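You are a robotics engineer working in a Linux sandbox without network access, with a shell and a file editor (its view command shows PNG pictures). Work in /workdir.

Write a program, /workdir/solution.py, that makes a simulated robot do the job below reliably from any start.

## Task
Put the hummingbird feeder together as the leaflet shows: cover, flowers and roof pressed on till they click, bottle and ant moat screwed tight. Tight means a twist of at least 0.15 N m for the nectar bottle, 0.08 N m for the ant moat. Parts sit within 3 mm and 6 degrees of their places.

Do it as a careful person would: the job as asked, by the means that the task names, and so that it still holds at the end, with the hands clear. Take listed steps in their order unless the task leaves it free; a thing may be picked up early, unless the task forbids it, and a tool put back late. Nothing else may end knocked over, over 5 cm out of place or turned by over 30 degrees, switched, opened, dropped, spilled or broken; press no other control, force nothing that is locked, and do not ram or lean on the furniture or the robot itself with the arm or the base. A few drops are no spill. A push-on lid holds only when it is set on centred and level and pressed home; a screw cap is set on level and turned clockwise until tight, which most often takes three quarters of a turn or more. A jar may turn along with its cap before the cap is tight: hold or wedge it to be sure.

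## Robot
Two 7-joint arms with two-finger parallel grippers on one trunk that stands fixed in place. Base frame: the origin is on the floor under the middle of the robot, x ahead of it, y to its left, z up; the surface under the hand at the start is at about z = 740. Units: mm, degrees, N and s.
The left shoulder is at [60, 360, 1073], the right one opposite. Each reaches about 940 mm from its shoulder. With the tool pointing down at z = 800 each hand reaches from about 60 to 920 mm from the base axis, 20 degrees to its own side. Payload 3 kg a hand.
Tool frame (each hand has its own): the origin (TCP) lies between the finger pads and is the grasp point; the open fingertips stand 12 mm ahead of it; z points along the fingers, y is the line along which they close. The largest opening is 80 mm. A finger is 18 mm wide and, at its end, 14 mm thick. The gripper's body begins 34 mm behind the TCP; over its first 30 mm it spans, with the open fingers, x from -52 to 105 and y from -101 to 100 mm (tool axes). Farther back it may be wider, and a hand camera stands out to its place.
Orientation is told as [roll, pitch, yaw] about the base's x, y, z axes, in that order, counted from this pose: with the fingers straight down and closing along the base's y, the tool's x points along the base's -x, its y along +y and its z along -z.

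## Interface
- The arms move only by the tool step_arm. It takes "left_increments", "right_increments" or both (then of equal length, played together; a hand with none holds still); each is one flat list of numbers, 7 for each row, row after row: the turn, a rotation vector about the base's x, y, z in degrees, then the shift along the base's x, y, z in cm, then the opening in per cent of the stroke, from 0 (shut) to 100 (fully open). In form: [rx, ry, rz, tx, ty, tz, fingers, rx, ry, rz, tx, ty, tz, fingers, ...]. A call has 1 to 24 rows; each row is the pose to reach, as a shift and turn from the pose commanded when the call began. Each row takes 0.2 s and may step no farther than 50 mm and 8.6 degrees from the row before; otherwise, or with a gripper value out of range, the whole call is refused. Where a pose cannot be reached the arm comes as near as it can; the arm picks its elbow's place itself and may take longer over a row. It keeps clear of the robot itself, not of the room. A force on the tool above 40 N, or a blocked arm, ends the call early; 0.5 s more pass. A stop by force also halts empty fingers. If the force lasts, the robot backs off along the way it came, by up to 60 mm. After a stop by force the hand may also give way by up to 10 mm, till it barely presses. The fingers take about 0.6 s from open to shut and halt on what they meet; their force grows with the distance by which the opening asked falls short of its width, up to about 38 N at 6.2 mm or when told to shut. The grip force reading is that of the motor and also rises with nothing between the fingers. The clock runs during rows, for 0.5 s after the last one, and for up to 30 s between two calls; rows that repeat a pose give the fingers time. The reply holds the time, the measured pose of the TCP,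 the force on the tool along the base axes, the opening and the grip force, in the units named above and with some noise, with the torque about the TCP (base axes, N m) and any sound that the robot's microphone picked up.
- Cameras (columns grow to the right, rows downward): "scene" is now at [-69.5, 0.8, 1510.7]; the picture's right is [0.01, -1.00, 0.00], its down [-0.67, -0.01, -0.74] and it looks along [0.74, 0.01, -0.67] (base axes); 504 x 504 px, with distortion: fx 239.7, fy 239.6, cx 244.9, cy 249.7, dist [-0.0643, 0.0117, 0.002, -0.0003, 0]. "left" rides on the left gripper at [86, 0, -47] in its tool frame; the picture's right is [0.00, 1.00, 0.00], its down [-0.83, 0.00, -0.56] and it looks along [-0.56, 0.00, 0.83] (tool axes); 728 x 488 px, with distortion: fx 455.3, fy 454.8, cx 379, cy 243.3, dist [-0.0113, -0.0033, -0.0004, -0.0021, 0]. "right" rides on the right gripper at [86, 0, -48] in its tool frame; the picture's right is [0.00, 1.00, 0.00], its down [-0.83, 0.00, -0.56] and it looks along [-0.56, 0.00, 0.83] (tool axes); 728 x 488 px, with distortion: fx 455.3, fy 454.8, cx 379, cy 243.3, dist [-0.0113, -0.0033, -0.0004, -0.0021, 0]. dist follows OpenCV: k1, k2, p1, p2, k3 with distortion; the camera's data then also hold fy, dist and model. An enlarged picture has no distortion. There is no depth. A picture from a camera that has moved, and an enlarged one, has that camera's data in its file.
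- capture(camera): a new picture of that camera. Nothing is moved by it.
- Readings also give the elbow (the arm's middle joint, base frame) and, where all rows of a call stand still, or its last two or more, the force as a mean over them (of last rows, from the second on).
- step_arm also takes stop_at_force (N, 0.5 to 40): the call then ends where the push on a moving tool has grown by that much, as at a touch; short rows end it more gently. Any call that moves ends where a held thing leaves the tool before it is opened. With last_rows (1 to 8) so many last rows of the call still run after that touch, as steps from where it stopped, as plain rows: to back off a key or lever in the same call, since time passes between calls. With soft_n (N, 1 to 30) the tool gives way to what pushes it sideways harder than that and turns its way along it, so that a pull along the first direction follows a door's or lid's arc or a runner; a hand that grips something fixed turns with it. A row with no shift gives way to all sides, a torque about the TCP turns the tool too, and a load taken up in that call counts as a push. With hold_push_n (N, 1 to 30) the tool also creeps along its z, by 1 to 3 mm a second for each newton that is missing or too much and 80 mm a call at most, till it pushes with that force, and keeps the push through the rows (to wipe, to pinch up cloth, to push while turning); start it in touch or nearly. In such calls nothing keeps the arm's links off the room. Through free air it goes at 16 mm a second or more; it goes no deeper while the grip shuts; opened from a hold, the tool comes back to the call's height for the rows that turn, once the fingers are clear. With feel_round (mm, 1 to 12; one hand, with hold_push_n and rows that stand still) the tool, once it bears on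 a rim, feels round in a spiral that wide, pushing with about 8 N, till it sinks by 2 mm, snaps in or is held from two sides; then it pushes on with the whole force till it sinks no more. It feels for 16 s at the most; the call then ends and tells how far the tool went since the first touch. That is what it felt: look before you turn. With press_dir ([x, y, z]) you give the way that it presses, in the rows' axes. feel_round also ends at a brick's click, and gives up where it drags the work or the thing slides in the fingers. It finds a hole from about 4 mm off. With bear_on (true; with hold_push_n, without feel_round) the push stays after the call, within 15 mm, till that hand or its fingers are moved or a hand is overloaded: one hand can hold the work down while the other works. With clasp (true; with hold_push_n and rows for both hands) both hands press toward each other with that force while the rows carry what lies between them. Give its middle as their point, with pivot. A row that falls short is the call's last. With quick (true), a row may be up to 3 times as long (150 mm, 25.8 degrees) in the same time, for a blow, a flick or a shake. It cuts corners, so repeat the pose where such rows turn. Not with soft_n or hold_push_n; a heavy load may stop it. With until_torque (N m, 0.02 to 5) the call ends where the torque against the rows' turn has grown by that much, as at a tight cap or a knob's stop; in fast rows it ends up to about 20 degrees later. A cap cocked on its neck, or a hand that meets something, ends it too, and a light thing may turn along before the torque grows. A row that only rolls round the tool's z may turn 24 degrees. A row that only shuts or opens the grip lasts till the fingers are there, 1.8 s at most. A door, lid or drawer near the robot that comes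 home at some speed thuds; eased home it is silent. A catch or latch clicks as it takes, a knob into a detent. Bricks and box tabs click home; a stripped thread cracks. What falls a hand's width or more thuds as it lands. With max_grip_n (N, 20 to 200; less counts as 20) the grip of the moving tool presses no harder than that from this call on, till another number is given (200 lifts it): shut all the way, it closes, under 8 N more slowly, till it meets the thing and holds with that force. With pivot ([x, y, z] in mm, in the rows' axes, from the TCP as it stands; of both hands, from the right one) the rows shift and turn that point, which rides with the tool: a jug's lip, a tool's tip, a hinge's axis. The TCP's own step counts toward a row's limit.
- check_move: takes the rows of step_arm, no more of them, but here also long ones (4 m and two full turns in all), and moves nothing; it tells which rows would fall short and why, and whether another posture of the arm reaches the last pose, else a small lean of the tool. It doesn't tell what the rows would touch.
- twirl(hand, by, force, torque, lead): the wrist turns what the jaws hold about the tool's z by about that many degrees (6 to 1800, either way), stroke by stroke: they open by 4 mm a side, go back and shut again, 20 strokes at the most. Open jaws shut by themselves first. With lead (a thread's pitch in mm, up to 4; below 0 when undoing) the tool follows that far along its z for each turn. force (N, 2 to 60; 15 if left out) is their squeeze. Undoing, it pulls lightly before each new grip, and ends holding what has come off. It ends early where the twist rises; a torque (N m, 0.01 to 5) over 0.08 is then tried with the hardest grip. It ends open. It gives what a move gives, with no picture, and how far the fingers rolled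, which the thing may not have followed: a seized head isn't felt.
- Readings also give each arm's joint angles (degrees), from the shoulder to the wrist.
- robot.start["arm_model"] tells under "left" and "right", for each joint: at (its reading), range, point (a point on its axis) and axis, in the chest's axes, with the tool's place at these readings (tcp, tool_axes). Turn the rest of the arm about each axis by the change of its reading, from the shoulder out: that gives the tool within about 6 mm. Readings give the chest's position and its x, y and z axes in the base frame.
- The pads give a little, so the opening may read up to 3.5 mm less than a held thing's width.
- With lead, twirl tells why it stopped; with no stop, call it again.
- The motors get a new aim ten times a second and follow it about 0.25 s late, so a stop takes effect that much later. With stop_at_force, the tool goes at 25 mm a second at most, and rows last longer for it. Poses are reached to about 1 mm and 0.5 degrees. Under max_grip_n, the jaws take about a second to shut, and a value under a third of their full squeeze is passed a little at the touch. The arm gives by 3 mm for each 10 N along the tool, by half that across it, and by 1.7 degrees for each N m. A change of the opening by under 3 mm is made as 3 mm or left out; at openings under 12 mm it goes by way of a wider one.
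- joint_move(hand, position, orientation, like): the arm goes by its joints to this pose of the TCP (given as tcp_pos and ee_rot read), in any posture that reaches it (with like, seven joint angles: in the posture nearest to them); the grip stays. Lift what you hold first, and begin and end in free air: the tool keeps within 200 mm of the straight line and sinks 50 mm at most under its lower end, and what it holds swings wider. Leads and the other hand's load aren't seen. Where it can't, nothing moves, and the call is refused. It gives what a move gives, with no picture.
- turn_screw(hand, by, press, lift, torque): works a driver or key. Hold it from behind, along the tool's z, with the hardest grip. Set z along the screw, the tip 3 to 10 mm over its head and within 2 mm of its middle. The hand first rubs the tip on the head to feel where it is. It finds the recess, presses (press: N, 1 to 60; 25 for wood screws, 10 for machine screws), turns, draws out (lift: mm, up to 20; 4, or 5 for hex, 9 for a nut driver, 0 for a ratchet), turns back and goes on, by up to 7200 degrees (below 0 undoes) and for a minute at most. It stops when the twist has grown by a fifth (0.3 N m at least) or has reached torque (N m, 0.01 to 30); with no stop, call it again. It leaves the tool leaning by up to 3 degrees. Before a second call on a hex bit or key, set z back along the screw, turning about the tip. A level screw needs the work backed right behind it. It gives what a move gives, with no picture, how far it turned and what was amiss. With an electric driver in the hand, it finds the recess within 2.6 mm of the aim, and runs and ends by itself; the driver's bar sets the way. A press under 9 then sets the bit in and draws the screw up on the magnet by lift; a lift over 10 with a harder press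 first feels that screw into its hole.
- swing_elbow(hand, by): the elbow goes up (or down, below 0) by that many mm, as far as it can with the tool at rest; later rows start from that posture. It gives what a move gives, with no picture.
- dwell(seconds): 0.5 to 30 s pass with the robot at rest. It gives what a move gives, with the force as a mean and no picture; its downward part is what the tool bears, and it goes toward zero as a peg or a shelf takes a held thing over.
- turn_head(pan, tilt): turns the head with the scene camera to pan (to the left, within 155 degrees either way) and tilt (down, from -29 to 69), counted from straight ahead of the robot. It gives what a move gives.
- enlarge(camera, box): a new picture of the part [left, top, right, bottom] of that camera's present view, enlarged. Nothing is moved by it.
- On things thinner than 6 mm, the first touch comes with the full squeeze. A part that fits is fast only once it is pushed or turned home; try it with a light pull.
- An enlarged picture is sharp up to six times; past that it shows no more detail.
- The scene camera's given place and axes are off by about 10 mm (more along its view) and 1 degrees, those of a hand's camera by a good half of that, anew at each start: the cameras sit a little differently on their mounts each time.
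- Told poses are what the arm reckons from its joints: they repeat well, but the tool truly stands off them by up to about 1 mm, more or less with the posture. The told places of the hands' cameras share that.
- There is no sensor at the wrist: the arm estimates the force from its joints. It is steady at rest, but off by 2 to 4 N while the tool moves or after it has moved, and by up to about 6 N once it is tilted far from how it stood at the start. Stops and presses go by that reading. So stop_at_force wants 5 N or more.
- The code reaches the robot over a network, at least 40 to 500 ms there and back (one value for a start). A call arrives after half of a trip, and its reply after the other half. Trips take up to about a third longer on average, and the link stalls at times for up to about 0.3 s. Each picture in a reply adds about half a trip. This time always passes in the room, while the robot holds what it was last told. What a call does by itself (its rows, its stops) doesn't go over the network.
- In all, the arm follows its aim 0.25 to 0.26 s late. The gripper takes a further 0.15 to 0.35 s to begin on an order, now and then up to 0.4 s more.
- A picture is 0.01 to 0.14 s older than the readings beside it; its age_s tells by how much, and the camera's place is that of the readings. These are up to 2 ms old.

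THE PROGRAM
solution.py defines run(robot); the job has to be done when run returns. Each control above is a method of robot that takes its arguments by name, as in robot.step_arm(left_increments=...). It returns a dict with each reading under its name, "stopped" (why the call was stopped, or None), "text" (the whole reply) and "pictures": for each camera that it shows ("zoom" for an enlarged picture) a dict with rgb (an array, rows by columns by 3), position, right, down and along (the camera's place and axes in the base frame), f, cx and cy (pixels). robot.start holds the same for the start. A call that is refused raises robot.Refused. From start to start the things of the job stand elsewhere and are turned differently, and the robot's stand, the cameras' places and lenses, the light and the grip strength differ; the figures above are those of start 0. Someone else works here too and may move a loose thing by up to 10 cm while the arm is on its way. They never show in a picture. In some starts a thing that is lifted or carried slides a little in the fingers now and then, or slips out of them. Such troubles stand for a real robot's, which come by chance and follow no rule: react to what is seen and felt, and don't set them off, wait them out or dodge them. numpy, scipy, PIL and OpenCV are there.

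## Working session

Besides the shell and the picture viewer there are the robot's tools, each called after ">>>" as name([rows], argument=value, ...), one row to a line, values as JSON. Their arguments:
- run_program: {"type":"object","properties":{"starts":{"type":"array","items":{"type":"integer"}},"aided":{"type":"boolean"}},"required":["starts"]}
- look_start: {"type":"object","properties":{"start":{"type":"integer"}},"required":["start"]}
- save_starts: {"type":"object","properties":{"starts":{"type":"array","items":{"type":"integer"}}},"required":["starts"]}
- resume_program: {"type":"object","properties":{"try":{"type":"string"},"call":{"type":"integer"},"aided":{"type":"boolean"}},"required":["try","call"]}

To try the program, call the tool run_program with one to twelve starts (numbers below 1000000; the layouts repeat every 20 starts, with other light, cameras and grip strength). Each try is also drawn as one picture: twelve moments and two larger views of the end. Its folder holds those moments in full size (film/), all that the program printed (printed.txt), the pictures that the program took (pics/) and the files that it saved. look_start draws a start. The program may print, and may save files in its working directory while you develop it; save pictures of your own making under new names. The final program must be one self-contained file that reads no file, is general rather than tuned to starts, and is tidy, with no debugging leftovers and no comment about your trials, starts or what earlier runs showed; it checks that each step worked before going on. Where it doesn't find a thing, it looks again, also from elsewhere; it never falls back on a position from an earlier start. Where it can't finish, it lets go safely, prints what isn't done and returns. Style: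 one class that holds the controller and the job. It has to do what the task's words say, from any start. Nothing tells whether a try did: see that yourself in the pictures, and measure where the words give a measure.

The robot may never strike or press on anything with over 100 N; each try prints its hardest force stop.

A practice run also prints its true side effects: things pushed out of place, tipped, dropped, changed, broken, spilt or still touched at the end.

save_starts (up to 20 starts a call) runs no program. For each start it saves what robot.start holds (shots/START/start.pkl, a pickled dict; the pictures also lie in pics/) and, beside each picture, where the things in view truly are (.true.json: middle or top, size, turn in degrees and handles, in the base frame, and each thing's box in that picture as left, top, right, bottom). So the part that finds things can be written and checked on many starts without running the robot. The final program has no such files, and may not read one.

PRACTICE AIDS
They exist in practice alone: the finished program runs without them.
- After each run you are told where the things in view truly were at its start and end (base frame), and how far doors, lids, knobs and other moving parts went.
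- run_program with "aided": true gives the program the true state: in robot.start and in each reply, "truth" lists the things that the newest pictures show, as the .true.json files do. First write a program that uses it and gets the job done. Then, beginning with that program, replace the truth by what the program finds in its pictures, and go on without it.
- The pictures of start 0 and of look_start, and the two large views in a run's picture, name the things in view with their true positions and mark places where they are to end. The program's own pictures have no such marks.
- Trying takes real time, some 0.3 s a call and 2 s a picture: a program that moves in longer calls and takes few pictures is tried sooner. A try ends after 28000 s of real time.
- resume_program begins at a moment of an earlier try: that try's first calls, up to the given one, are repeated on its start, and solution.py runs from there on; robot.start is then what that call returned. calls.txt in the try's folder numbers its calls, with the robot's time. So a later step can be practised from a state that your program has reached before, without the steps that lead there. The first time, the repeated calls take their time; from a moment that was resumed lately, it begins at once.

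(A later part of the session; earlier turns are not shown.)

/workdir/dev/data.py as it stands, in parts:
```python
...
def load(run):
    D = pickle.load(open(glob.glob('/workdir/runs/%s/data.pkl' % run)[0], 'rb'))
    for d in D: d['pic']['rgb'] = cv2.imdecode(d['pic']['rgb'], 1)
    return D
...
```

>>> run_program(starts=[127,128,129,130,131,132,133,134,135,136,137,138])

```text
start 127: the program ran to its end; ended at 1068 s after 529 calls; force stops 0; side effects: none; picture: runs/047_start127/film.png
truly, at the start (base frame, mm): feeder basin middle [598.0, 163.0, 757.0], turned -19.0 degrees; perch ring middle [620.0, 493.0, 757.0], turned -83.0 degrees; neck washer middle [567.0, 341.0, 754.0], turned -83.0 degrees; feeder cover middle [655.0, -55.0, 762.0], turned -90.0 degrees; feeder flower middle [528.0, -18.0, 759.0], turned -90.0 degrees; feeder flower middle [457.0, -52.0, 751.0], turned -123.0 degrees; feeder flower middle [554.0, -142.0, 756.0], turned 33.0 degrees; feeder flower middle [335.0, -84.0, 752.0], turned 143.0 degrees; feeder flower middle [528.0, -242.0, 759.0], turned 2.0 degrees; nectar bottle middle [670.0, -165.0, 808.0], turned -90.0 degrees; copper roof middle [691.0, 355.0, 769.0], turned -83.0 degrees; ant moat middle [610.0, -235.0, 775.0], turned -90.0 degrees; flower tray middle [610.0, -130.0, 751.0], turned -90.0 degrees; perch tray middle [625.0, 448.0, 748.0], turned -83.0 degrees
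truly, at the end (base frame, mm): feeder basin middle [444.0, 163.0, 757.0], turned 52.0 degrees; perch ring middle [444.0, 163.0, 756.0], turned 79.0 degrees; neck washer middle [443.0, 164.0, 785.0], turned 48.0 degrees; feeder cover middle [444.0, 163.0, 786.0], turned 96.0 degrees; feeder flower middle [460.0, 127.0, 788.0], turned 130.0 degrees; feeder flower middle [453.0, 202.0, 788.0], turned -14.0 degrees; feeder flower middle [414.0, 137.0, 788.0], turned 159.0 degrees; feeder flower middle [409.0, 184.0, 788.0], turned 13.0 degrees; feeder flower middle [484.0, 167.0, 788.0], turned 149.0 degrees; nectar bottle middle [444.0, 163.0, 851.0], turned 48.0 degrees; copper roof middle [444.0, 163.0, 928.0], turned 30.0 degrees; ant moat middle [444.0, 163.0, 970.0], turned 90.0 degrees; yellow t-shirt middle [560.0, 802.0, 762.0], its own corners (two of the hem, then the upper outer ends) [[583.0, 751.0, 743.0], [554.0, 806.0, 742.0], [622.0, 834.0, 741.0], [445.0, 758.0, 741.0]], the middle of its top edge [525.0, 847.0, 742.0], 22% lying open; perch tray middle [625.0, 448.0, 748.0], turned -83.0 degrees
Mishap: the arm was stopped on its way.
The feeder is assembled.

start 128: the program ran to its end; ended at 1157 s after 517 calls; force stops 0; side effects: none; picture: runs/047_start128/film.png
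truly, at the start (base frame, mm): feeder basin middle [763.0, 211.0, 757.0], turned 38.0 degrees; perch ring middle [724.0, 586.0, 757.0], turned -99.0 degrees; neck washer middle [633.0, 453.0, 754.0], turned -99.0 degrees; feeder cover middle [755.0, -5.0, 762.0], turned -90.0 degrees; feeder flower middle [628.0, 32.0, 759.0], turned -90.0 degrees; feeder flower middle [447.0, -35.0, 752.0], turned 142.0 degrees; feeder flower middle [607.0, -29.0, 756.0], turned 7.0 degrees; feeder flower middle [657.0, -123.0, 755.0], turned -10.0 degrees; feeder flower middle [628.0, -192.0, 759.0], turned 2.0 degrees; nectar bottle middle [770.0, -115.0, 808.0], turned -90.0 degrees; copper roof middle [756.0, 434.0, 769.0], turned -99.0 degrees; ant moat middle [710.0, -185.0, 775.0], turned -90.0 degrees; flower tray middle [710.0, -80.0, 751.0], turned -90.0 degrees; perch tray middle [717.0, 541.0, 748.0], turned -99.0 degrees
truly, at the end (base frame, mm): feeder basin middle [449.0, 132.0, 757.0], turned 108.0 degrees; perch ring middle [449.0, 131.0, 756.0], turned 80.0 degrees; neck washer middle [449.0, 131.0, 785.0], turned 51.0 degrees; feeder cover middle [449.0, 132.0, 786.0], turned 161.0 degrees; feeder flower middle [489.0, 132.0, 788.0], turned 134.0 degrees; feeder flower middle [416.0, 109.0, 788.0], turned 60.0 degrees; feeder flower middle [462.0, 170.0, 788.0], turned 122.0 degrees; feeder flower middle [417.0, 156.0, 788.0], turned -44.0 degrees; feeder flower middle [461.0, 94.0, 788.0], turned -170.0 degrees; nectar bottle middle [449.0, 132.0, 851.0], turned 25.0 degrees; copper roof middle [449.0, 132.0, 928.0], turned -9.0 degrees; ant moat middle [449.0, 132.0, 970.0], turned 83.0 degrees
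The feeder is assembled.

start 129: the program ran to its end; ended at 508 s after 225 calls; force stops 0; side effects: none; picture: runs/047_start129/film.png
truly, at the start (base frame, mm): feeder basin middle [614.0, 151.0, 757.0], turned 37.0 degrees; perch ring middle [672.0, 540.0, 757.0], turned -87.0 degrees; neck washer middle [611.0, 391.0, 754.0], turned -87.0 degrees; feeder cover middle [739.0, -57.0, 762.0], turned -91.0 degrees; feeder flower middle [613.0, -18.0, 759.0], turned -91.0 degrees; feeder flower middle [432.0, -184.0, 752.0], turned 15.0 degrees; feeder flower middle [594.0, -179.0, 756.0], turned 177.0 degrees; feeder flower middle [455.0, -36.0, 752.0], turned -58.0 degrees; feeder flower middle [610.0, -242.0, 759.0], turned 1.0 degrees; nectar bottle middle [753.0, -167.0, 808.0], turned -91.0 degrees; copper roof middle [735.0, 398.0, 769.0], turned -87.0 degrees; ant moat middle [692.0, -236.0, 775.0], turned -91.0 degrees; flower tray middle [693.0, -131.0, 751.0], turned -91.0 degrees; feeder leaflet middle [967.0, 201.0, 873.0], turned -89.0 degrees; perch tray middle [675.0, 495.0, 748.0], turned -87.0 degrees
truly, at the end (base frame, mm): feeder basin middle [463.0, 130.0, 757.0], turned -90.0 degrees; perch ring middle [463.0, 131.0, 756.0], turned -138.0 degrees; neck washer middle [611.0, 391.0, 754.0], turned -87.0 degrees; feeder cover middle [463.0, 130.0, 786.0], turned -48.0 degrees; feeder flower middle [471.0, 170.0, 788.0], turned -64.0 degrees; feeder flower middle [455.0, -411.0, 751.0], turned 104.0 degrees; feeder flower middle [433.0, 103.0, 788.0], turned 90.0 degrees; feeder flower middle [502.0, 135.0, 788.0], turned -90.0 degrees; feeder flower middle [428.0, 150.0, 788.0], turned 96.0 degrees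; nectar bottle middle [753.0, -167.0, 808.0], turned -91.0 degrees; copper roof middle [735.0, 398.0, 769.0], turned -87.0 degrees; ant moat middle [692.0, -236.0, 775.0], turned -91.0 degrees; yellow t-shirt middle [610.0, 802.0, 762.0], its own corners (two of the hem, then the upper outer ends) [[633.0, 751.0, 743.0], [604.0, 806.0, 742.0], [672.0, 834.0, 741.0], [495.0, 758.0, 741.0]], the middle of its top edge [575.0, 847.0, 742.0], 22% lying open; flower tray middle [693.0, -131.0, 751.0], turned -91.0 degrees; perch tray middle [675.0, 495.0, 748.0], turned -87.0 degrees
Mishap: the flower is not where it was seen.
Mishap: the flower needs another grip.
Mishap: the arm was stopped on its way.
Mishap: the arm was stopped on its way.
Mishap: the arm was stopped on its way.
Mishap: the arm was stopped on its way.
Mishap: the arm was stopped on its way.
Mishap: the arm was stopped on its way.
Mishap: the arm was stopped on its way.
Mishap: the arm was stopped on its way.
Mishap: the arm was stopped on its way.
Mishap: the arm was stopped on its way.
Mishap: the arm was stopped on its way.
Mishap: the arm was stopped on its way.
Mishap: the arm was stopped on its way.
Mishap: the arm was stopped on its way.
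Mishap: the arm was stopped on its way.
Mishap: the arm was stopped on its way.
Mishap: the arm was stopped on its way.
Mishap: the arm was stopped on its way.
Mishap: the arm was stopped on its way.
Not done: flower, washer, bottle, roof, moat.

start 130: the program ran to its end; ended at 1129 s after 539 calls; force stops 0; side effects: none; picture: runs/047_start130/film.png
truly, at the start (base frame, mm): feeder basin middle [605.0, 176.0, 757.0], turned -7.0 degrees; perch ring middle [681.0, 519.0, 757.0], turned -86.0 degrees; neck washer middle [622.0, 370.0, 754.0], turned -86.0 degrees; feeder cover middle [705.0, -55.0, 762.0], turned -90.0 degrees; feeder flower middle [578.0, -18.0, 759.0], turned -90.0 degrees; feeder flower middle [474.0, -106.0, 752.0], turned -36.0 degrees; feeder flower middle [511.0, -37.0, 751.0], turned -37.0 degrees; feeder flower middle [605.0, -116.0, 755.0], turned -43.0 degrees; feeder flower middle [578.0, -242.0, 759.0], turned 2.0 degrees; nectar bottle middle [720.0, -165.0, 808.0], turned -90.0 degrees; copper roof middle [747.0, 379.0, 769.0], turned -86.0 degrees; ant moat middle [660.0, -235.0, 775.0], turned -90.0 degrees; flower tray middle [660.0, -130.0, 751.0], turned -90.0 degrees; perch tray middle [684.0, 475.0, 748.0], turned -86.0 degrees
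truly, at the end (base frame, mm): feeder basin middle [452.0, 120.0, 757.0], turned 68.0 degrees; perch ring middle [451.0, 121.0, 756.0], turned 71.0 degrees; neck washer middle [451.0, 120.0, 784.0], turned 47.0 degrees; feeder cover middle [452.0, 120.0, 786.0], turned 97.0 degrees; feeder flower middle [423.0, 93.0, 788.0], turned 57.0 degrees; feeder flower middle [469.0, 84.0, 788.0], turned 177.0 degrees; feeder flower middle [459.0, 159.0, 788.0], turned 131.0 degrees; feeder flower middle [417.0, 139.0, 788.0], turned -96.0 degrees; feeder flower middle [491.0, 125.0, 788.0], turned -42.0 degrees; nectar bottle middle [452.0, 120.0, 851.0], turned 41.0 degrees; copper roof middle [452.0, 120.0, 928.0], turned 6.0 degrees; ant moat middle [452.0, 120.0, 970.0], turned 86.0 degrees; yellow t-shirt middle [610.0, 802.0, 762.0], its own corners (two of the hem, then the upper outer ends) [[633.0, 751.0, 743.0], [604.0, 806.0, 742.0], [672.0, 834.0, 741.0], [495.0, 758.0, 741.0]], the middle of its top edge [575.0, 847.0, 742.0], 22% lying open
Mishap: the basin is not where it was seen.
Mishap: the arm was stopped on its way.
The feeder is assembled.

start 131: the program ran to its end; ended at 997 s after 499 calls; force stops 0; side effects: none; picture: runs/047_start131/film.png
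truly, at the start (base frame, mm): feeder basin middle [816.0, 240.0, 757.0], turned 95.0 degrees; perch ring middle [742.0, 639.0, 757.0], turned -106.0 degrees; neck washer middle [634.0, 519.0, 754.0], turned -106.0 degrees; feeder cover middle [770.0, 42.0, 762.0], turned -96.0 degrees; feeder flower middle [648.0, 91.0, 759.0], turned -96.0 degrees; feeder flower middle [658.0, -15.0, 756.0], turned -19.0 degrees; feeder flower middle [571.0, -95.0, 751.0], turned 45.0 degrees; feeder flower middle [637.0, -77.0, 759.0], turned -27.0 degrees; feeder flower middle [626.0, -132.0, 759.0], turned -4.0 degrees; nectar bottle middle [775.0, -69.0, 808.0], turned -96.0 degrees; copper roof middle [754.0, 484.0, 769.0], turned -106.0 degrees; ant moat middle [708.0, -133.0, 775.0], turned -96.0 degrees; flower tray middle [718.0, -29.0, 751.0], turned -96.0 degrees; perch tray middle [729.0, 595.0, 748.0], turned -106.0 degrees
truly, at the end (base frame, mm): feeder basin middle [470.0, 62.0, 757.0], turned -37.0 degrees; perch ring middle [471.0, 61.0, 756.0], turned -136.0 degrees; neck washer middle [470.0, 62.0, 785.0], turned -158.0 degrees; feeder cover middle [470.0, 62.0, 786.0], turned -88.0 degrees; feeder flower middle [502.0, 87.0, 788.0], turned -128.0 degrees; feeder flower middle [430.0, 61.0, 788.0], turned -14.0 degrees; feeder flower middle [503.0, 40.0, 788.0], turned 17.0 degrees; feeder flower middle [457.0, 100.0, 788.0], turned -9.0 degrees; feeder flower middle [459.0, 24.0, 788.0], turned 47.0 degrees; nectar bottle middle [470.0, 62.0, 851.0], turned -165.0 degrees; copper roof middle [470.0, 62.0, 928.0], turned -20.0 degrees; ant moat middle [470.0, 62.0, 970.0], turned 56.0 degrees
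The feeder is assembled.

start 132: the program ran to its end; ended at 1010 s after 502 calls; force stops 0; side effects: none; picture: runs/047_start132/film.png
truly, at the start (base frame, mm): feeder basin middle [611.0, 276.0, 757.0], turned -59.0 degrees; perch ring middle [628.0, 642.0, 757.0], turned -95.0 degrees; neck washer middle [546.0, 503.0, 754.0], turned -95.0 degrees; feeder cover middle [655.0, 45.0, 762.0], turned -90.0 degrees; feeder flower middle [528.0, 82.0, 759.0], turned -90.0 degrees; feeder flower middle [474.0, -73.0, 752.0], turned 142.0 degrees; feeder flower middle [522.0, 4.0, 756.0], turned -129.0 degrees; feeder flower middle [534.0, -86.0, 759.0], turned -21.0 degrees; feeder flower middle [528.0, -142.0, 759.0], turned 2.0 degrees; nectar bottle middle [670.0, -65.0, 808.0], turned -90.0 degrees; copper roof middle [671.0, 493.0, 769.0], turned -95.0 degrees; ant moat middle [610.0, -135.0, 775.0], turned -90.0 degrees; flower tray middle [610.0, -30.0, 751.0], turned -90.0 degrees; perch tray middle [624.0, 597.0, 748.0], turned -95.0 degrees
truly, at the end (base frame, mm): feeder basin middle [427.0, 230.0, 757.0], turned 175.0 degrees; perch ring middle [428.0, 229.0, 756.0], turned -94.0 degrees; neck washer middle [428.0, 230.0, 785.0], turned -132.0 degrees; feeder cover middle [427.0, 230.0, 786.0], turned -126.0 degrees; feeder flower middle [440.0, 192.0, 788.0], turned -91.0 degrees; feeder flower middle [395.0, 207.0, 788.0], turned -96.0 degrees; feeder flower middle [395.0, 254.0, 788.0], turned 89.0 degrees; nectar bottle middle [427.0, 230.0, 851.0], turned -102.0 degrees; copper roof middle [427.0, 230.0, 928.0], turned -44.0 degrees; ant moat middle [427.0, 230.0, 970.0], turned 51.0 degrees; perch tray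 middle [624.0, 597.0, 748.0], turned -95.0 degrees
Mishap: the basin is not where it was seen.
The feeder is assembled.

start 133: the program ran to its end; ended at 1139 s after 510 calls; force stops 0; side effects: none; picture: runs/047_start133/film.png
truly, at the start (base frame, mm): feeder basin middle [708.0, 57.0, 757.0], turned 123.0 degrees; perch ring middle [740.0, 399.0, 757.0], turned -92.0 degrees; neck washer middle [666.0, 256.0, 754.0], turned -92.0 degrees; feeder cover middle [755.0, -155.0, 762.0], turned -90.0 degrees; feeder flower middle [628.0, -118.0, 759.0], turned -90.0 degrees; feeder flower middle [634.0, -174.0, 759.0], turned -67.0 degrees; feeder flower middle [518.0, -222.0, 752.0], turned -72.0 degrees; feeder flower middle [508.0, -131.0, 752.0], turned -118.0 degrees; feeder flower middle [628.0, -342.0, 759.0], turned 2.0 degrees; nectar bottle middle [770.0, -265.0, 808.0], turned -90.0 degrees; copper roof middle [791.0, 252.0, 769.0], turned -92.0 degrees; ant moat middle [710.0, -335.0, 775.0], turned -90.0 degrees; flower tray middle [710.0, -230.0, 751.0], turned -90.0 degrees; perch tray middle [739.0, 354.0, 748.0], turned -92.0 degrees
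truly, at the end (base frame, mm): feeder basin middle [502.0, 65.0, 757.0], turned 174.0 degrees; perch ring middle [502.0, 65.0, 756.0], turned 62.0 degrees; neck washer middle [502.0, 66.0, 784.0], turned 32.0 degrees; feeder cover middle [502.0, 65.0, 786.0], turned 130.0 degrees; feeder flower middle [536.0, 44.0, 788.0], turned 165.0 degrees; feeder flower middle [532.0, 91.0, 788.0], turned 50.0 degrees; feeder flower middle [492.0, 27.0, 788.0], turned 142.0 degrees; feeder flower middle [462.0, 63.0, 788.0], turned 16.0 degrees; feeder flower middle [487.0, 103.0, 788.0], turned -121.0 degrees; nectar bottle middle [502.0, 65.0, 851.0], turned 37.0 degrees; copper roof middle [502.0, 65.0, 928.0], turned 18.0 degrees; ant moat middle [502.0, 65.0, 970.0], turned 85.0 degrees; yellow t-shirt middle [660.0, 702.0, 762.0], its own corners (two of the hem, then the upper outer ends) [[683.0, 651.0, 743.0], [654.0, 706.0, 742.0], [722.0, 734.0, 741.0], [545.0, 658.0, 741.0]], the middle of its top edge [625.0, 747.0, 742.0], 22% lying open
The feeder is assembled.

start 134: the program ran to its end; ended at 991 s after 494 calls; force stops 0; side effects: none; picture: runs/047_start134/film.png
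truly, at the start (base frame, mm): feeder basin middle [716.0, 257.0, 757.0], turned -72.0 degrees; perch ring middle [683.0, 622.0, 757.0], turned -97.0 degrees; neck washer middle [596.0, 486.0, 754.0], turned -97.0 degrees; feeder cover middle [732.0, 40.0, 762.0], turned -92.0 degrees; feeder flower middle [606.0, 82.0, 759.0], turned -92.0 degrees; feeder flower middle [570.0, -10.0, 756.0], turned 43.0 degrees; feeder flower middle [456.0, 19.0, 752.0], turned -75.0 degrees; feeder flower middle [580.0, -93.0, 756.0], turned 99.0 degrees; feeder flower middle [598.0, -142.0, 759.0], turned 0.0 degrees; nectar bottle middle [743.0, -71.0, 808.0], turned -92.0 degrees; copper roof middle [720.0, 471.0, 769.0], turned -97.0 degrees; ant moat middle [680.0, -138.0, 775.0], turned -92.0 degrees; flower tray middle [684.0, -33.0, 751.0], turned -92.0 degrees; perch tray middle [677.0, 577.0, 748.0], turned -97.0 degrees
truly, at the end (base frame, mm): feeder basin middle [442.0, 178.0, 757.0], turned 163.0 degrees; perch ring middle [442.0, 177.0, 756.0], turned -101.0 degrees; neck washer middle [441.0, 178.0, 785.0], turned -153.0 degrees; feeder cover middle [442.0, 178.0, 786.0], turned -108.0 degrees; feeder flower middle [442.0, 218.0, 788.0], turned -121.0 degrees; feeder flower middle [465.0, 145.0, 788.0], turned 120.0 degrees; feeder flower middle [480.0, 190.0, 788.0], turned 6.0 degrees; feeder flower middle [418.0, 145.0, 788.0], turned 171.0 degrees; feeder flower middle [404.0, 190.0, 788.0], turned 36.0 degrees; nectar bottle middle [442.0, 178.0, 851.0], turned -149.0 degrees; copper roof middle [442.0, 178.0, 928.0], turned -2.0 degrees; ant moat middle [442.0, 178.0, 970.0], turned 68.0 degrees; perch tray middle [677.0, 577.0, 748.0], turned -97.0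 degrees
Mishap: the flower is not where it was seen.
The feeder is assembled.

start 135: the program ran to its end; ended at 1103 s after 503 calls; force stops 0; side effects: none; picture: runs/047_start135/film.png
truly, at the start (base frame, mm): feeder basin middle [649.0, 86.0, 757.0], turned 18.0 degrees; perch ring middle [638.0, 425.0, 757.0], turned -92.0 degrees; neck washer middle [564.0, 282.0, 754.0], turned -92.0 degrees; feeder cover middle [678.0, -106.0, 762.0], turned -92.0 degrees; feeder flower middle [552.0, -65.0, 759.0], turned -92.0 degrees; feeder flower middle [404.0, -221.0, 752.0], turned -47.0 degrees; feeder flower middle [529.0, -231.0, 755.0], turned 101.0 degrees; feeder flower middle [411.0, -77.0, 752.0], turned -53.0 degrees; feeder flower middle [545.0, -289.0, 759.0], turned 0.0 degrees; nectar bottle middle [690.0, -217.0, 808.0], turned -92.0 degrees; copper roof middle [689.0, 278.0, 769.0], turned -92.0 degrees; ant moat middle [628.0, -285.0, 775.0], turned -92.0 degrees; flower tray middle [631.0, -180.0, 751.0], turned -92.0 degrees; perch tray middle [637.0, 380.0, 748.0], turned -92.0 degrees; feeder leaflet middle [915.0, 31.0, 873.0], turned -99.0 degrees
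truly, at the end (base frame, mm): feeder basin middle [446.0, 111.0, 757.0], turned 94.0 degrees; perch ring middle [446.0, 112.0, 756.0], turned 73.0 degrees; neck washer middle [446.0, 112.0, 785.0], turned 40.0 degrees; feeder cover middle [446.0, 111.0, 786.0], turned 98.0 degrees; feeder flower middle [453.0, 151.0, 788.0], turned 91.0 degrees; feeder flower middle [463.0, 75.0, 788.0], turned 168.0 degrees; feeder flower middle [410.0, 130.0, 788.0], turned 62.0 degrees; feeder flower middle [417.0, 84.0, 788.0], turned 91.0 degrees; feeder flower middle [485.0, 117.0, 788.0], turned -46.0 degrees; nectar bottle middle [446.0, 111.0, 851.0], turned 45.0 degrees; copper roof middle [446.0, 111.0, 928.0], turned 18.0 degrees; ant moat middle [446.0, 111.0, 970.0], turned 92.0 degrees; yellow t-shirt middle [560.0, 752.0, 762.0], its own corners (two of the hem, then the upper outer ends) [[583.0, 701.0, 743.0], [554.0, 756.0, 742.0], [622.0, 784.0, 741.0], [445.0, 708.0, 741.0]], the middle of its top edge [525.0, 797.0, 742.0], 22% lying open
The feeder is assembled.

start 136: the program ran to its end; ended at 1059 s after 530 calls; force stops 0; side effects: none; picture: runs/047_start136/film.png
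truly, at the start (base frame, mm): feeder basin middle [631.0, 116.0, 757.0], turned -124.0 degrees; perch ring middle [616.0, 450.0, 757.0], turned -96.0 degrees; neck washer middle [530.0, 314.0, 754.0], turned -96.0 degrees; feeder cover middle [655.0, -155.0, 762.0], turned -90.0 degrees; feeder flower middle [528.0, -118.0, 759.0], turned -90.0 degrees; feeder flower middle [454.0, -305.0, 751.0], turned -93.0 degrees; feeder flower middle [458.0, -120.0, 751.0], turned -87.0 degrees; feeder flower middle [406.0, -186.0, 752.0], turned -48.0 degrees; feeder flower middle [528.0, -342.0, 759.0], turned 2.0 degrees; nectar bottle middle [670.0, -265.0, 808.0], turned -90.0 degrees; copper roof middle [655.0, 300.0, 769.0], turned -96.0 degrees; ant moat middle [610.0, -335.0, 775.0], turned -90.0 degrees; flower tray middle [610.0, -230.0, 751.0], turned -90.0 degrees; perch tray middle [611.0, 405.0, 748.0], turned -96.0 degrees; feeder leaflet middle [949.0, 73.0, 873.0], turned -90.0 degrees
truly, at the end (base frame, mm): feeder basin middle [499.0, 73.0, 757.0], turned -53.0 degrees; perch ring middle [499.0, 72.0, 756.0], turned 76.0 degrees; feeder cover middle [499.0, 73.0, 786.0], turned 149.0 degrees; feeder flower middle [538.0, 64.0, 788.0], turned -176.0 degrees; feeder flower middle [473.0, 103.0, 788.0], turned -123.0 degrees; feeder flower middle [519.0, 107.0, 788.0], turned -1.0 degrees; feeder flower middle [462.0, 57.0, 788.0], turned 105.0 degrees; feeder flower middle [502.0, 33.0, 788.0], turned -112.0 degrees; nectar bottle middle [499.0, 73.0, 851.0], turned 38.0 degrees; copper roof middle [499.0, 73.0, 928.0], turned 11.0 degrees; ant moat middle [499.0, 73.0, 970.0], turned 80.0 degrees; yellow t-shirt middle [560.0, 702.0, 762.0], its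 own corners (two of the hem, then the upper outer ends) [[583.0, 651.0, 743.0], [554.0, 706.0, 742.0], [622.0, 734.0, 741.0], [445.0, 658.0, 741.0]], the middle of its top edge [525.0, 747.0, 742.0], 22% lying open; perch tray middle [611.0, 405.0, 748.0], turned -96.0 degrees
Mishap: the basin is not where it was seen.
Mishap: the arm was stopped on its way.
The feeder is assembled.

start 137: the program ran to its end; ended at 1072 s after 508 calls; force stops 0; side effects: none; picture: runs/047_start137/film.png
truly, at the start (base frame, mm): feeder basin middle [581.0, 138.0, 757.0], turned -156.0 degrees; perch ring middle [611.0, 507.0, 757.0], turned -98.0 degrees; neck washer middle [521.0, 373.0, 754.0], turned -98.0 degrees; feeder cover middle [663.0, -51.0, 762.0], turned -90.0 degrees; feeder flower middle [536.0, -14.0, 759.0], turned -90.0 degrees; feeder flower middle [524.0, -92.0, 756.0], turned -13.0 degrees; feeder flower middle [379.0, -22.0, 752.0], turned 154.0 degrees; feeder flower middle [523.0, -193.0, 756.0], turned 13.0 degrees; feeder flower middle [535.0, -238.0, 759.0], turned 2.0 degrees; nectar bottle middle [677.0, -161.0, 808.0], turned -90.0 degrees; copper roof middle [645.0, 356.0, 769.0], turned -98.0 degrees; ant moat middle [617.0, -231.0, 775.0], turned -90.0 degrees; flower tray middle [617.0, -126.0, 751.0], turned -90.0 degrees; perch tray middle [604.0, 462.0, 748.0], turned -98.0 degrees
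truly, at the end (base frame, mm): feeder basin middle [475.0, 130.0, 757.0], turned 88.0 degrees; perch ring middle [476.0, 129.0, 756.0], turned -128.0 degrees; neck washer middle [475.0, 130.0, 784.0], turned -147.0 degrees; feeder cover middle [475.0, 130.0, 786.0], turned -79.0 degrees; feeder flower middle [502.0, 159.0, 788.0], turned -119.0 degrees; feeder flower middle [456.0, 165.0, 788.0], turned 48.0 degrees; feeder flower middle [511.0, 113.0, 788.0], turned 176.0 degrees; feeder flower middle [470.0, 90.0, 788.0], turned 77.0 degrees; feeder flower middle [436.0, 122.0, 788.0], turned -14.0 degrees; nectar bottle middle [475.0, 130.0, 851.0], turned -132.0 degrees; copper roof middle [475.0, 130.0, 928.0], turned 13.0 degrees; ant moat middle [475.0, 130.0, 970.0], turned 91.0 degrees; yellow t-shirt middle [560.0, 802.0, 762.0], its own corners (two of the hem, then the upper outer ends) [[583.0, 751.0, 743.0], [554.0, 806.0, 742.0], [622.0, 834.0, 741.0], [445.0, 758.0, 741.0]], the middle of its top edge [525.0, 847.0, 742.0], 22% lying open; perch tray middle [604.0, 462.0, 748.0], turned -98.0 degrees
Mishap: the fingers met something at the flower.
The feeder is assembled.

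start 138: the program ran to its end; ended at 478 s after 216 calls; force stops 0; side effects: none; picture: runs/047_start138/film.png
truly, at the start (base frame, mm): feeder basin middle [582.0, 135.0, 757.0], turned -144.0 degrees; perch ring middle [644.0, 545.0, 757.0], turned -99.0 degrees; neck washer middle [552.0, 413.0, 754.0], turned -99.0 degrees; feeder cover middle [655.0, -55.0, 762.0], turned -90.0 degrees; feeder flower middle [528.0, -18.0, 759.0], turned -90.0 degrees; feeder flower middle [464.0, -39.0, 751.0], turned -77.0 degrees; feeder flower middle [437.0, -145.0, 752.0], turned 137.0 degrees; feeder flower middle [550.0, -151.0, 756.0], turned 85.0 degrees; feeder flower middle [528.0, -242.0, 759.0], turned 2.0 degrees; nectar bottle middle [670.0, -165.0, 808.0], turned -90.0 degrees; copper roof middle [676.0, 394.0, 769.0], turned -99.0 degrees; ant moat middle [610.0, -235.0, 775.0], turned -90.0 degrees; flower tray middle [610.0, -130.0, 751.0], turned -90.0 degrees; perch tray middle [637.0, 501.0, 748.0], turned -99.0 degrees
truly, at the end (base frame, mm): feeder basin middle [472.0, 169.0, 757.0], turned 95.0 degrees; perch ring middle [472.0, 168.0, 756.0], turned -138.0 degrees; neck washer middle [552.0, 413.0, 754.0], turned -99.0 degrees; feeder cover middle [472.0, 169.0, 786.0], turned -90.0 degrees; feeder flower middle [504.0, 145.0, 788.0], turned -83.0 degrees; feeder flower middle [432.0, 169.0, 788.0], turned 157.0 degrees; feeder flower middle [376.0, -112.0, 752.0], turned -42.0 degrees; feeder flower middle [460.0, 207.0, 788.0], turned 72.0 degrees; feeder flower middle [504.0, 193.0, 788.0], turned 12.0 degrees; nectar bottle middle [670.0, -165.0, 808.0], turned -90.0 degrees; copper roof middle [676.0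, 394.0, 769.0], turned -99.0 degrees; ant moat middle [610.0, -235.0, 775.0], turned -90.0 degrees; yellow t-shirt middle [560.0, 802.0, 762.0], its own corners (two of the hem, then the upper outer ends) [[583.0, 751.0, 743.0], [554.0, 806.0, 742.0], [622.0, 834.0, 741.0], [445.0, 758.0, 741.0]], the middle of its top edge [525.0, 847.0, 742.0], 22% lying open; perch tray middle [637.0, 501.0, 748.0], turned -99.0 degrees
Mishap: the flower is not where it was seen.
Mishap: the arm was stopped on its way.
Mishap: the arm was stopped on its way.
Mishap: the arm was stopped on its way.
Mishap: the arm was stopped on its way.
Mishap: the arm was stopped on its way.
Mishap: the arm was stopped on its way.
Mishap: the arm was stopped on its way.
Mishap: the arm was stopped on its way.
Mishap: the arm was stopped on its way.
Mishap: the arm was stopped on its way.
Not done: flower, washer, bottle, roof, moat.
```

```bash
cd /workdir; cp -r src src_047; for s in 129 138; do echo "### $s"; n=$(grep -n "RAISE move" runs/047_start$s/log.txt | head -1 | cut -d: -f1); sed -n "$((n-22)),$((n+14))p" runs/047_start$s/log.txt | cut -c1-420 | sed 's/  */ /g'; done
```

```text
### 129
 434.8 c190 plan right flower [ 375.1 -182.4 764.6] T179.2 y-160 m0.89 cost137.4 open40 slant47 pitch132 gz8.7 tw10
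 443.0 c192 LOOK 49 right [ 366.5 -150.9 779.6] tw7 sl47 j7 -6.1 cpu143
 443.0 c192 observe True flower [ 374.3 -182.7 765.5] T178.6 y-160 m0.91
 443.0 c192 plan right flower [ 374.6 -182.6 765.2] T178.7 y-160 m0.91 cost136.6 open40 slant47 pitch132 gz8.7 tw-39
 451.1 c194 LOOK 50 right [ 400.4 -162.5 781.1] tw-39 sl47 j7 14.3 cpu147
 451.1 c194 observe True flower [ 375.1 -182.8 765.8] T179.1 y-160 m0.94
 451.1 c194 plan right flower [ 374.8 -182.8 765.7] T179.2 y-160 m0.94 cost134.0 open40 slant47 pitch132 gz8.7 tw-14
 458.0 c196 LOOK 51 right [ 384.2 -150.6 780.9] tw-16 sl47 j7 2.7 cpu151
 458.0 c196 observe True flower [ 374.5 -182.5 765.4] T178.8 y-160 m0.91
 458.0 c196 plan right flower [ 374.7 -182.6 765.6] T179.0 y-160 m0.91 cost135.0 open40 slant47 pitch132 gz8.7 tw-37
 468.9 c199 ARM right {'stop_at_force': 7} [380.7, -177.7, 757.8] [-0.7, 46.9, 40.2] F [-2.3, -0.9, 3.1] M [0.3, -0.39, 0.05] w 40.3 []
 470.2 c200 ARM right {} [380.7, -177.6, 757.6] [-0.6, 47.0, 40.4] F [-2.2, -0.6, 2.8] M [0.28, -0.38, 0.07] w 28.1 []
 472.0 c201 site [ 470. -400. 740.]
 476.1 c202 JOINTS [-40.1, 31.0, 8.2, 152.3, -64.8, -30.3, -8.8]
 479.3 c203 ARM right {'stop_at_force': 7} [466.1, -403.1, 763.6] [-0.3, -33.0, 39.5] F [-0.2, 2.9, -2.6] M [-0.05, 0.01, -0.11] w 28.1 ['stopped in row 12 (right hand): touch']
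 479.3 c203 JOINTS [-45.5, 36.3, 14.3, 152.8, -53.7, -29.1, -22.0]
 480.6 c204 ARM right {} [466.1, -403.1, 763.6] [-0.3, -32.9, 39.6] F [-0.2, 2.9, -2.7] M [-0.05, 0.01, -0.12] w 38.0 []
 480.6 c204 JOINTS [-45.5, 36.3, 14.3, 152.8, -53.7, -29.0, -22.0]
 482.6 c205 FORGET flower [ 458.9 -409. 757.3] T99.1 y152 m0.91
 482.6 c205 RAISE hover RuntimeError('the flower needs another grip')
 486.7 c207 ARM right {} [466.9, -428.4, 915.9] [-2.1, -15.8, 47.0] F [-0.6, 1.6, -1.6] M [0.05, -0.08, -0.05] w 38.0 ['right hand out of reach, approached as far as the arm can: row 6 (row 6: joint 5, 6 at its end (1 is at the shoulder); short by 23.0 mm and 5.0 degrees)']
 486.7 c207 JOINTS [-38.0, 13.7, 19.7, 126.8, -163.4, -32.9, 100.8]
 486.7 c207 RAISE move RuntimeError('the arm was stopped on its way')
 487.9 c208 ARM right {} [466.6, -428.4, 919.3] [-2.4, -16.1, 47.0] F [-1.0, 0.5, -1.3] M [0.11, -0.16, -0.08] w 38.0 ['right hand out of reach, approached as far as the arm can: row 2 (row 2: joint 5, 6 at its end (1 is at the shoulder); short by 9.0 mm and 0.0 degrees)']
 487.9 c208 JOINTS [-38.5, 13.1, 19.9, 127.2, -162.6, -33.0, 99.9]
 487.9 c208 RAISE move RuntimeError('the arm was stopped on its way')
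 489.0 c209 ARM right {} [465.7, -428.0, 923.6] [-3.0, -16.4, 47.2] F [-0.1, 0.5, -2.0] M [0.13, 0.04, -0.04] w 38.0 ['right hand out of reach, approached as far as the arm can: row 2 (row 2: joint 5, 6 at its end (1 is at the shoulder); short by 9.0 mm and 0.0 degrees)']
 489.0 c209 JOINTS [-38.7, 12.1, 20.0, 127.7, -162.0, -32.8, 99.3]
 489.0 c209 RAISE move RuntimeError('the arm was stopped on its way')
 490.2 c210 ARM right {} [465.7, -427.7, 927.4] [-2.9, -16.4, 47.2] F [0.0, 2.4, -2.0] M [-0.03, -0.01, -0.09] w 38.0 ['right hand out of reach, approached as far as the arm can: row 2 (row 2: joint 5, 6 at its end (1 is at the shoulder); short by 9.0 mm and 0.0 degrees)']
 490.2 c210 JOINTS [-38.6, 11.6, 19.9, 127.6, -162.0, -33.4, 99.5]
 490.2 c210 RAISE move RuntimeError('the arm was stopped on its way')
 491.4 c211 ARM right {} [465.0, -426.9, 931.4] [-3.7, -16.4, 46.9] F [-0.4, 0.7, -1.6] M [0.11, -0.04, -0.05] w 38.0 ['right hand out of reach, approached as far as the arm can: row 2 (row 2: joint 5, 6 at its end (1 is at the shoulder); short by 9.0 mm and 0.0 degrees)']
 491.4 c211 JOINTS [-43.9, 10.9, 26.2, 128.2, -164.1, -32.7, 102.3]
 491.4 c211 RAISE move RuntimeError('the arm was stopped on its way')
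 492.6 c212 ARM right {} [464.6, -426.6, 933.7] [-4.0, -16.8, 47.0] F [-0.6, 1.6, -2.3] M [0.01, -0.08, -0.13] w 38.0 ['right hand out of reach, approached as far as the arm can: row 2 (row 2: joint 5, 6 at its end (1 is at the shoulder); short by 10.0 mm and 0.0 degrees)']
 492.6 c212 JOINTS [-44.5, 10.3, 26.4, 128.6, -163.1, -32.6, 101.2]
### 138
 370.3 c174 ARM right {} [458.0, -37.8, 761.2] [0.4, 26.1, 167.1] F [-1.1, 1.3, -0.4] M [-0.4, -0.35, 0.21] w 28.3 []
 377.5 c177 ARM right {} [429.1, 167.0, 852.6] [0.3, -23.7, 30.2] F [-0.5, 0.4, -1.4] M [-0.07, -0.08, -0.05] w 28.3 []
 377.5 c178 LOOK 45 right [429.1 167. 852.6] tw-73 sl24 j7 77.9 cpu148
 377.5 c178 held True m0.40 flower [431.5 168.4 830.3] T0.4 y-145 m0.80 change [0.3 0.1 0.3] [-0.4 0.1 23.1]
 377.5 c178 feeder True cover [470. 168. 768.] T0.0 y-36 m0.80 merit 0.76
 383.9 c181 ARM right {'stop_at_force': 7} [428.0, 167.0, 800.3] [-0.2, -23.4, 31.3] F [-0.6, 0.9, 2.3] M [-0.15, -0.15, 0.06] w 28.3 ['stopped in row 10 (right hand): touch']
 383.9 c181 delivered flower [430.3 168.3 778. ] T0.3 y-144 m0.80 over seat [-0.1 0.1 2. ]
 385.0 c182 ARM right {} [428.0, 166.9, 800.2] [0.2, -23.7, 31.1] F [0.2, 1.8, 0.4] M [-0.32, -0.06, 0.1] w 38.1 []
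 388.6 c185 LOOK 46 right [438.4 172.2 905.4] tw-72 sl0 j7 48.8 cpu149
 388.6 c185 feeder True cover [471.1 168.6 768. ] T0.0 y-36 m0.80 merit 0.71
 388.6 c185 measure True [-0.4 -0.2 1.9] flower [431.3 168.7 777.9] T1.3 y-24 m0.91
 394.5 c187 ARM right {'stop_at_force': 7} [432.0, 169.4, 813.9] [0.2, -0.3, 28.1] F [-0.3, -0.6, 4.6] M [-0.06, -0.11, 0.28] w 0.0 []
 395.4 c188 bear 8 d [ 0.1 0.4 -0.2] F [0.9, 0.4, 9.0] M [-0.17, -0.03, 0.32] 
 396.4 c189 ARM right {} [432.1, 168.9, 812.9] [-0.1, -0.3, 28.1] F [0.5, -1.1, 13.1] M [-0.06, -0.07, 0.38] w 0.0 ['heard: snap']
 396.4 c189 bear 12 d [ 0.4 -0.1 -0.8] F [0.5, -1.1, 13.1] M [-0.06, -0.07, 0.38] snap
 397.4 c190 bear 0 d [ 0.5 -0.3 0.1] F [0.7, 0.2, 1.4] M [-0.16, -0.07, 0.26] 
 400.5 c193 LOOK 47 right [440.7 173.5 905.2] tw-71 sl0 j7 48.4 cpu150
 400.5 c193 feeder True cover [471.1 168.7 768. ] T0.0 y-36 m0.80 merit 0.68
 400.5 c193 measure True [-0.6 -0.1 0.6] flower [431. 168.8 776.6] T1.3 y-23 m0.92
 400.5 c193 ===== plug_in flower
 400.5 c193 plan left flower [ 380.2 -109.4 765. ] T158.5 y-148 m0.91 cost118.5 open40 slant44 pitch114 gz11.3 tw-33
 416.7 c196 ARM left {} [316.1, -116.2, 907.9] [6.8, 41.7, -139.6] F [2.0, -0.8, -0.1] M [0.21, -0.05, 0.15] w 40.2 ['left hand out of reach, approached as far as the arm can: row 6 (row 6: the arm would meet the other arm; short by 10.0 mm and 2.0 degrees)']
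 416.7 c196 RAISE move RuntimeError('the arm was stopped on its way')
 418.2 c197 plan left flower [ 380.2 -109.4 765. ] T158.5 y-148 m0.91 cost115.6 open40 slant44 pitch114 gz11.3 tw-33
 422.7 c198 ARM left {} [314.0, -119.1, 937.7] [6.4, 42.0, -140.3] F [1.0, -0.3, 1.8] M [0.06, -0.22, 0.15] w 40.2 ['left hand out of reach, approached as far as the arm can: row 2 (row 2: the arm would meet the other arm; short by 29.0 mm and 2.0 degrees)']
 422.7 c198 RAISE move RuntimeError('the arm was stopped on its way')
 424.2 c199 plan left flower [ 380.2 -109.4 765. ] T158.5 y-148 m0.91 cost115.6 open40 slant44 pitch114 gz11.3 tw-33
 428.8 c200 ARM left {} [313.0, -125.7, 953.4] [6.0, 42.3, -141.6] F [0.4, -0.5, -0.3] M [0.02, -0.12, 0.11] w 40.2 ['left hand out of reach, approached as far as the arm can: row 2 (row 2: the arm would meet the other arm; short by 11.0 mm and 1.0 degrees)']
 428.8 c200 RAISE move RuntimeError('the arm was stopped on its way')
 430.3 c201 plan left flower [ 380.2 -109.4 765. ] T158.5 y-148 m0.91 cost115.6 open40 slant44 pitch114 gz11.3 tw-33
 434.7 c202 ARM left {} [310.6, -129.8, 965.0] [4.6, 42.7, -143.4] F [3.2, 1.5, 0.1] M [-0.09, 0.14, 0.03] w 40.2 ['left hand out of reach, approached as far as the arm can: row 2 (row 2: the arm would meet the other arm; short by 12.0 mm and 0.0 degrees)']
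 434.7 c202 RAISE move RuntimeError('the arm was stopped on its way')
 436.3 c203 plan left flower [ 380.2 -109.4 765. ] T158.5 y-148 m0.91 cost115.6 open40 slant44 pitch114 gz11.3 tw-33
 440.6 c204 ARM left {} [309.2, -134.0, 974.0] [4.1, 42.9, -144.2] F [2.0, -1.3, 1.4] M [0.11, 0.24, 0.14] w 40.2 ['left hand out of reach, approached as far as the arm can: row 2 (row 2: the arm would meet the other arm; short by 11.0 mm and 0.0 degrees)']
 440.6 c204 RAISE move RuntimeError('the arm was stopped on its way')
 442.1 c205 plan left flower [ 380.2 -109.4 765. ] T158.5 y-148 m0.91 cost115.6 open40 slant44 pitch114 gz11.3 tw-33
 446.4 c206 ARM left {} [308.0, -138.1, 983.2] [3.2, 43.4, -145.4] F [0.6, -0.3, -0.8] M [-0.02, -0.19, -0.05] w 40.2 ['left hand out of reach, approached as far as the arm can: row 2 (row 2: the arm would meet the other arm; short by 14.0 mm and 0.0 degrees)']
```

```bash
cd /workdir; python3 - <<'EOF'
import pickle,numpy as np
s=pickle.load(open('shots/9/start.pkl','rb'))
for h in ('left','right'):
    m=s['arm_model'][h]; print(h,s[h+'_joint angles'],s[h+'_tcp_pos'],s[h+'_elbow'])
    if isinstance(m,dict):
        for k,v in m.items():
            if k=='joints':
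                for j in v: print('  ',j)
            else: print(' ',k,v)
EOF
head -5 runs/047_start129/calls.txt; sed -n 200,208p runs/047_start129/calls.txt | cut -c1-200; grep -n "c18[0-9] " runs/047_start129/log.txt | cut -c1-200 | sed 's/  */ /g'; grep -n "c16[0-9] \|c17[0-4] " runs/047_start138/log.txt | cut -c1-200 | sed 's/  */ /g'; grep -h "flower" runs/04[1267]_*/log.txt | grep " plan " | grep -E "T(1[0-9][0-9]|[6-9][0-9])\." | sed 's/  */ /g' | cut -c1-140 | awk 'NR%3==0' | head -40
```

```text
left [5.6, 9.4, 6.0, 113.2, -1.1, 57.4, 12.0] [637.6, 244.8, 1026.7] [191.1, 339.0, 1370.9]
  at [5.56, 9.44, 5.97, 113.22, -1.12, 57.36, 12.04]
  range [[-164.0, 164.0], [-99.0, 99.0], [-164.0, 164.0], [6.0, 174.0], [-164.0, 164.0], [-33.0, 179.0], [-209.0, 119.0]]
  point [[60.0, 360.0, 0.0], [60.0, 360.0, 0.0], [111.6, 355.0, 311.7], [191.3, 338.6, 298.3], [551.4, 263.3, 160.8], [551.4, 263.3, 160.8], [637.6, 244.8, 53.9]]
  axis [[0.0, 0.0, -1.0], [0.0968, 0.9953, 0.0], [-0.1632, 0.0159, -0.9865], [0.1985, 0.98, -0.0171], [-0.8238, 0.1762, 0.5389], [0.2088, 0.978, -0.0006], [-0.0004, 0.0007, 1.0]]
  slides [False, False, False, False, False, False, False]
  tcp [637.6, 244.7, -46.1]
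  tool_axes [[-1.0, 0.0003, -0.0004], [0.0003, 1.0, -0.0007], [0.0004, -0.0007, -1.0]]
right [5.6, 2.7, 1.4, 129.2, -0.1, 48.1, 7.0] [582.1, -295.8, 982.1] [157.1, -348.0, 1385.1]
  at [5.57, 2.73, 1.44, 129.25, -0.1, 48.06, 7.04]
  range [[-164.0, 164.0], [-99.0, 99.0], [-164.0, 164.0], [6.0, 174.0], [-164.0, 164.0], [-33.0, 179.0], [-209.0, 119.0]]
  point [[60.0, -360.0, 0.0], [60.0, -360.0, 0.0], [75.0, -358.5, 315.6], [156.8, -348.5, 311.7], [494.9, -306.7, 116.2], [494.9, -306.7, 116.2], [582.1, -295.8, 9.2]]
  axis [[0.0, 0.0, 1.0], [-0.0971, 0.9953, 0.0], [0.0474, 0.0046, 0.9989], [-0.1221, 0.9925, 0.0012], [0.7378, 0.0915, -0.6688], [-0.1233, 0.9924, -0.0002], [-0.0006, -0.0002, -1.0]]
  slides [False, False, False, False, False, False, False]
  tcp [582.1, -295.9, -90.8]
  tool_axes [[-1.0, -0.0008, 0.0006], [-0.0008, 1.0, -0.0002], [-0.0006, -0.0002, -1.0]]
1 2.7 s step_arm
2 3.0 s enlarge
3 6.2 s step_arm
4 8.8 s step_arm
5 9.0 s enlarge
200 470.2 s step_arm
201 472.0 s step_arm
202 476.1 s step_arm
203 479.3 s step_arm
204 480.6 s step_arm
205 482.6 s step_arm
206 484.3 s step_arm
207 486.7 s step_arm
208 487.9 s step_arm
210: 411.5 c181 LOOK 46 right [434.2 103.3 851.4] tw-24 sl0 j7 4.4 cpu132
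211: 411.5 c181 held True m0.75 flower [434.2 103.1 830.8] T0.6 y-89 m0.88 change [ 0.3 -0.1 0.5] [-0.1 -0.4 0.5]
212: 411.5 c181 feeder True cover [463. 128.7 768. ] T0.0 y6 m0.88 merit 0.65
213: 418.9 c184 ARM right {'stop_at_force': 7} [433.4, 102.8, 797.2] [0.1, -0.3, 71.3] F [-0.6, 0.2, -0.7] M [0.03, 0.07, 0.04] w 28.3 ['heard: snap', 'stopped in row 10 (right hand): touch']
214: 418.9 c184 delivered flower [433.3 102.7 776.6] T0.4 y-90 m0.88 over seat [-0.3 0.4 0.7]
215: 420.3 c185 ARM right {} [433.4, 102.8, 798.4] [0.1, -0.4, 71.3] F [-0.3, 0.2, -0.4] M [0.07, 0.03, -0.03] w 37.3 []
216: 423.8 c188 LOOK 47 right [436.2 111.3 905.5] tw-25 sl1 j7 1.3 cpu133
217: 423.8 c188 feeder True cover [462.8 129.1 768. ] T0.0 y6 m0.88 merit 0.65
218: 423.8 c188 measure True [-0.5 -0.5 0.9] flower [432.9 102.3 776.8] T1.1 y-18 m0.88
219: 423.8 c188 ===== plug_in flower
220: 423.8 c188 plan right flower [ 376. -182. 766.2] T178.8 y-160 m0.85 cost134.5 open40 slant49 pitch132 gz8.7 tw-35
195: 341.6 c161 ARM right {'stop_at_force': 7} [459.5, 206.2, 814.0] [0.1, 0.0, 107.7] F [0.8, -0.5, 1.1] M [0.03, 0.11, 0.27] w 0.0 ['stopped in row 12 (right hand): touch']
196: 342.6 c162 bear 8 d [ 0.2 0. -0.4] F [-0.3, -0.9, 8.7] M [0.04, -0.07, 0.35] 
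197: 343.5 c163 ARM right {} [459.7, 205.7, 812.6] [0.3, -0.1, 107.8] F [-0.6, -0.2, 11.5] M [0.08, -0.06, 0.49] w 0.0 ['heard: snap']
198: 343.5 c163 bear 12 d [ 0.2 -0.5 -1. ] F [-0.6, -0.2, 11.5] M [0.08, -0.06, 0.49] snap
199: 344.5 c164 bear 0 d [ 0.2 -0.5 0.2] F [-0.5, -0.3, 1.4] M [0.08, -0.08, 0.49] 
200: 347.6 c167 LOOK 42 right [457.3 214.6 905. ] tw7 sl0 j7 -35.3 cpu135
201: 347.6 c167 feeder True cover [471.7 168.6 767.9] T0.0 y-36 m0.80 merit 0.80
202: 347.6 c167 measure True [-0.2 0.5 0.1] flower [459.5 206.7 776. ] T0.9 y-36 m0.86
203: 347.6 c167 ===== plug_in flower
204: 347.6 c167 plan right flower [472.3 -40. 743.8] T49.5 y-40 m0.81 cost16.4 open40 slant26 pitch24 gz22.7 tw74
205: 355.4 c169 LOOK 43 right [411.7 -27. 860.2] tw69 sl25 j7 -62.0 cpu139
206: 355.4 c169 observe True flower [472.7 -41.3 744. ] T50.2 y-40 m0.87
207: 355.4 c169 observe True flower [ 380.2 -109.4 765. ] T158.5 y-148 m0.91
208: 355.4 c169 plan right flower [472.7 -41.3 744. ] T50.2 y-40 m0.87 cost15.5 open40 slant26 pitch24 gz22.7 tw74
209: 362.0 c171 LOOK 44 right [442.4 -34.6 792.2] tw72 sl26 j7 -51.0 cpu144
210: 362.0 c171 observe True flower [473.1 -41.4 744.5] T49.9 y-40 m0.80
211: 362.0 c171 plan right flower [472.9 -41.3 744.2] T49.9 y-40 m0.80 cost15.4 open40 slant26 pitch24 gz22.7 tw74
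212: 369.2 c173 ARM right {'stop_at_force': 7} [458.0, -37.9, 761.3] [-0.2, 26.0, 166.8] F [-1.2, 1.4, 1.0] M [-0.2, -0.14, 0.19] w 39.9 []
213: 370.3 c174 ARM right {} [458.0, -37.8, 761.2] [0.4, 26.1, 167.1] F [-1.1, 1.3, -0.4] M [-0.4, -0.35, 0.21] w 28.3 []
 447.9 c189 plan right flower [448.6 -57.6 765.5] T178.4 y-151 m0.93 ERR [-0.6 -0.4 1.5] trueT180 y-43 cost140.8 open40 slant34 pitch144 gz7
 531.9 c206 plan left flower [655.2 96. 764.6] T157.5 y-171 m0.91 ERR [ 0.1 -0.1 1.5] trueT159 y-132 cost117.2 open40 slant37 pitch120 gz10.
 592.7 c221 plan left flower [654.2 163.4 758.1] T87.6 y-160 m0.71 ERR [-0.6 0.6 4.6] trueT90 y26 cost64.8 open40 slant34 pitch54 gz17.8 tw7
 443.0 c192 plan right flower [ 374.6 -182.6 765.2] T178.7 y-160 m0.91 cost136.6 open40 slant47 pitch132 gz8.7 tw-39
 400.5 c193 plan left flower [ 380.2 -109.4 765. ] T158.5 y-148 m0.91 cost118.5 open40 slant44 pitch114 gz11.3 tw-33
 430.3 c201 plan left flower [ 380.2 -109.4 765. ] T158.5 y-148 m0.91 cost115.6 open40 slant44 pitch114 gz11.3 tw-33
 447.9 c207 plan left flower [ 380.2 -109.4 765. ] T158.5 y-148 m0.91 cost115.6 open40 slant44 pitch114 gz11.3 tw-33
 466.1 c213 plan left flower [ 380.2 -109.4 765. ] T158.5 y-148 m0.91 cost115.5 open40 slant44 pitch114 gz11.3 tw-33
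```

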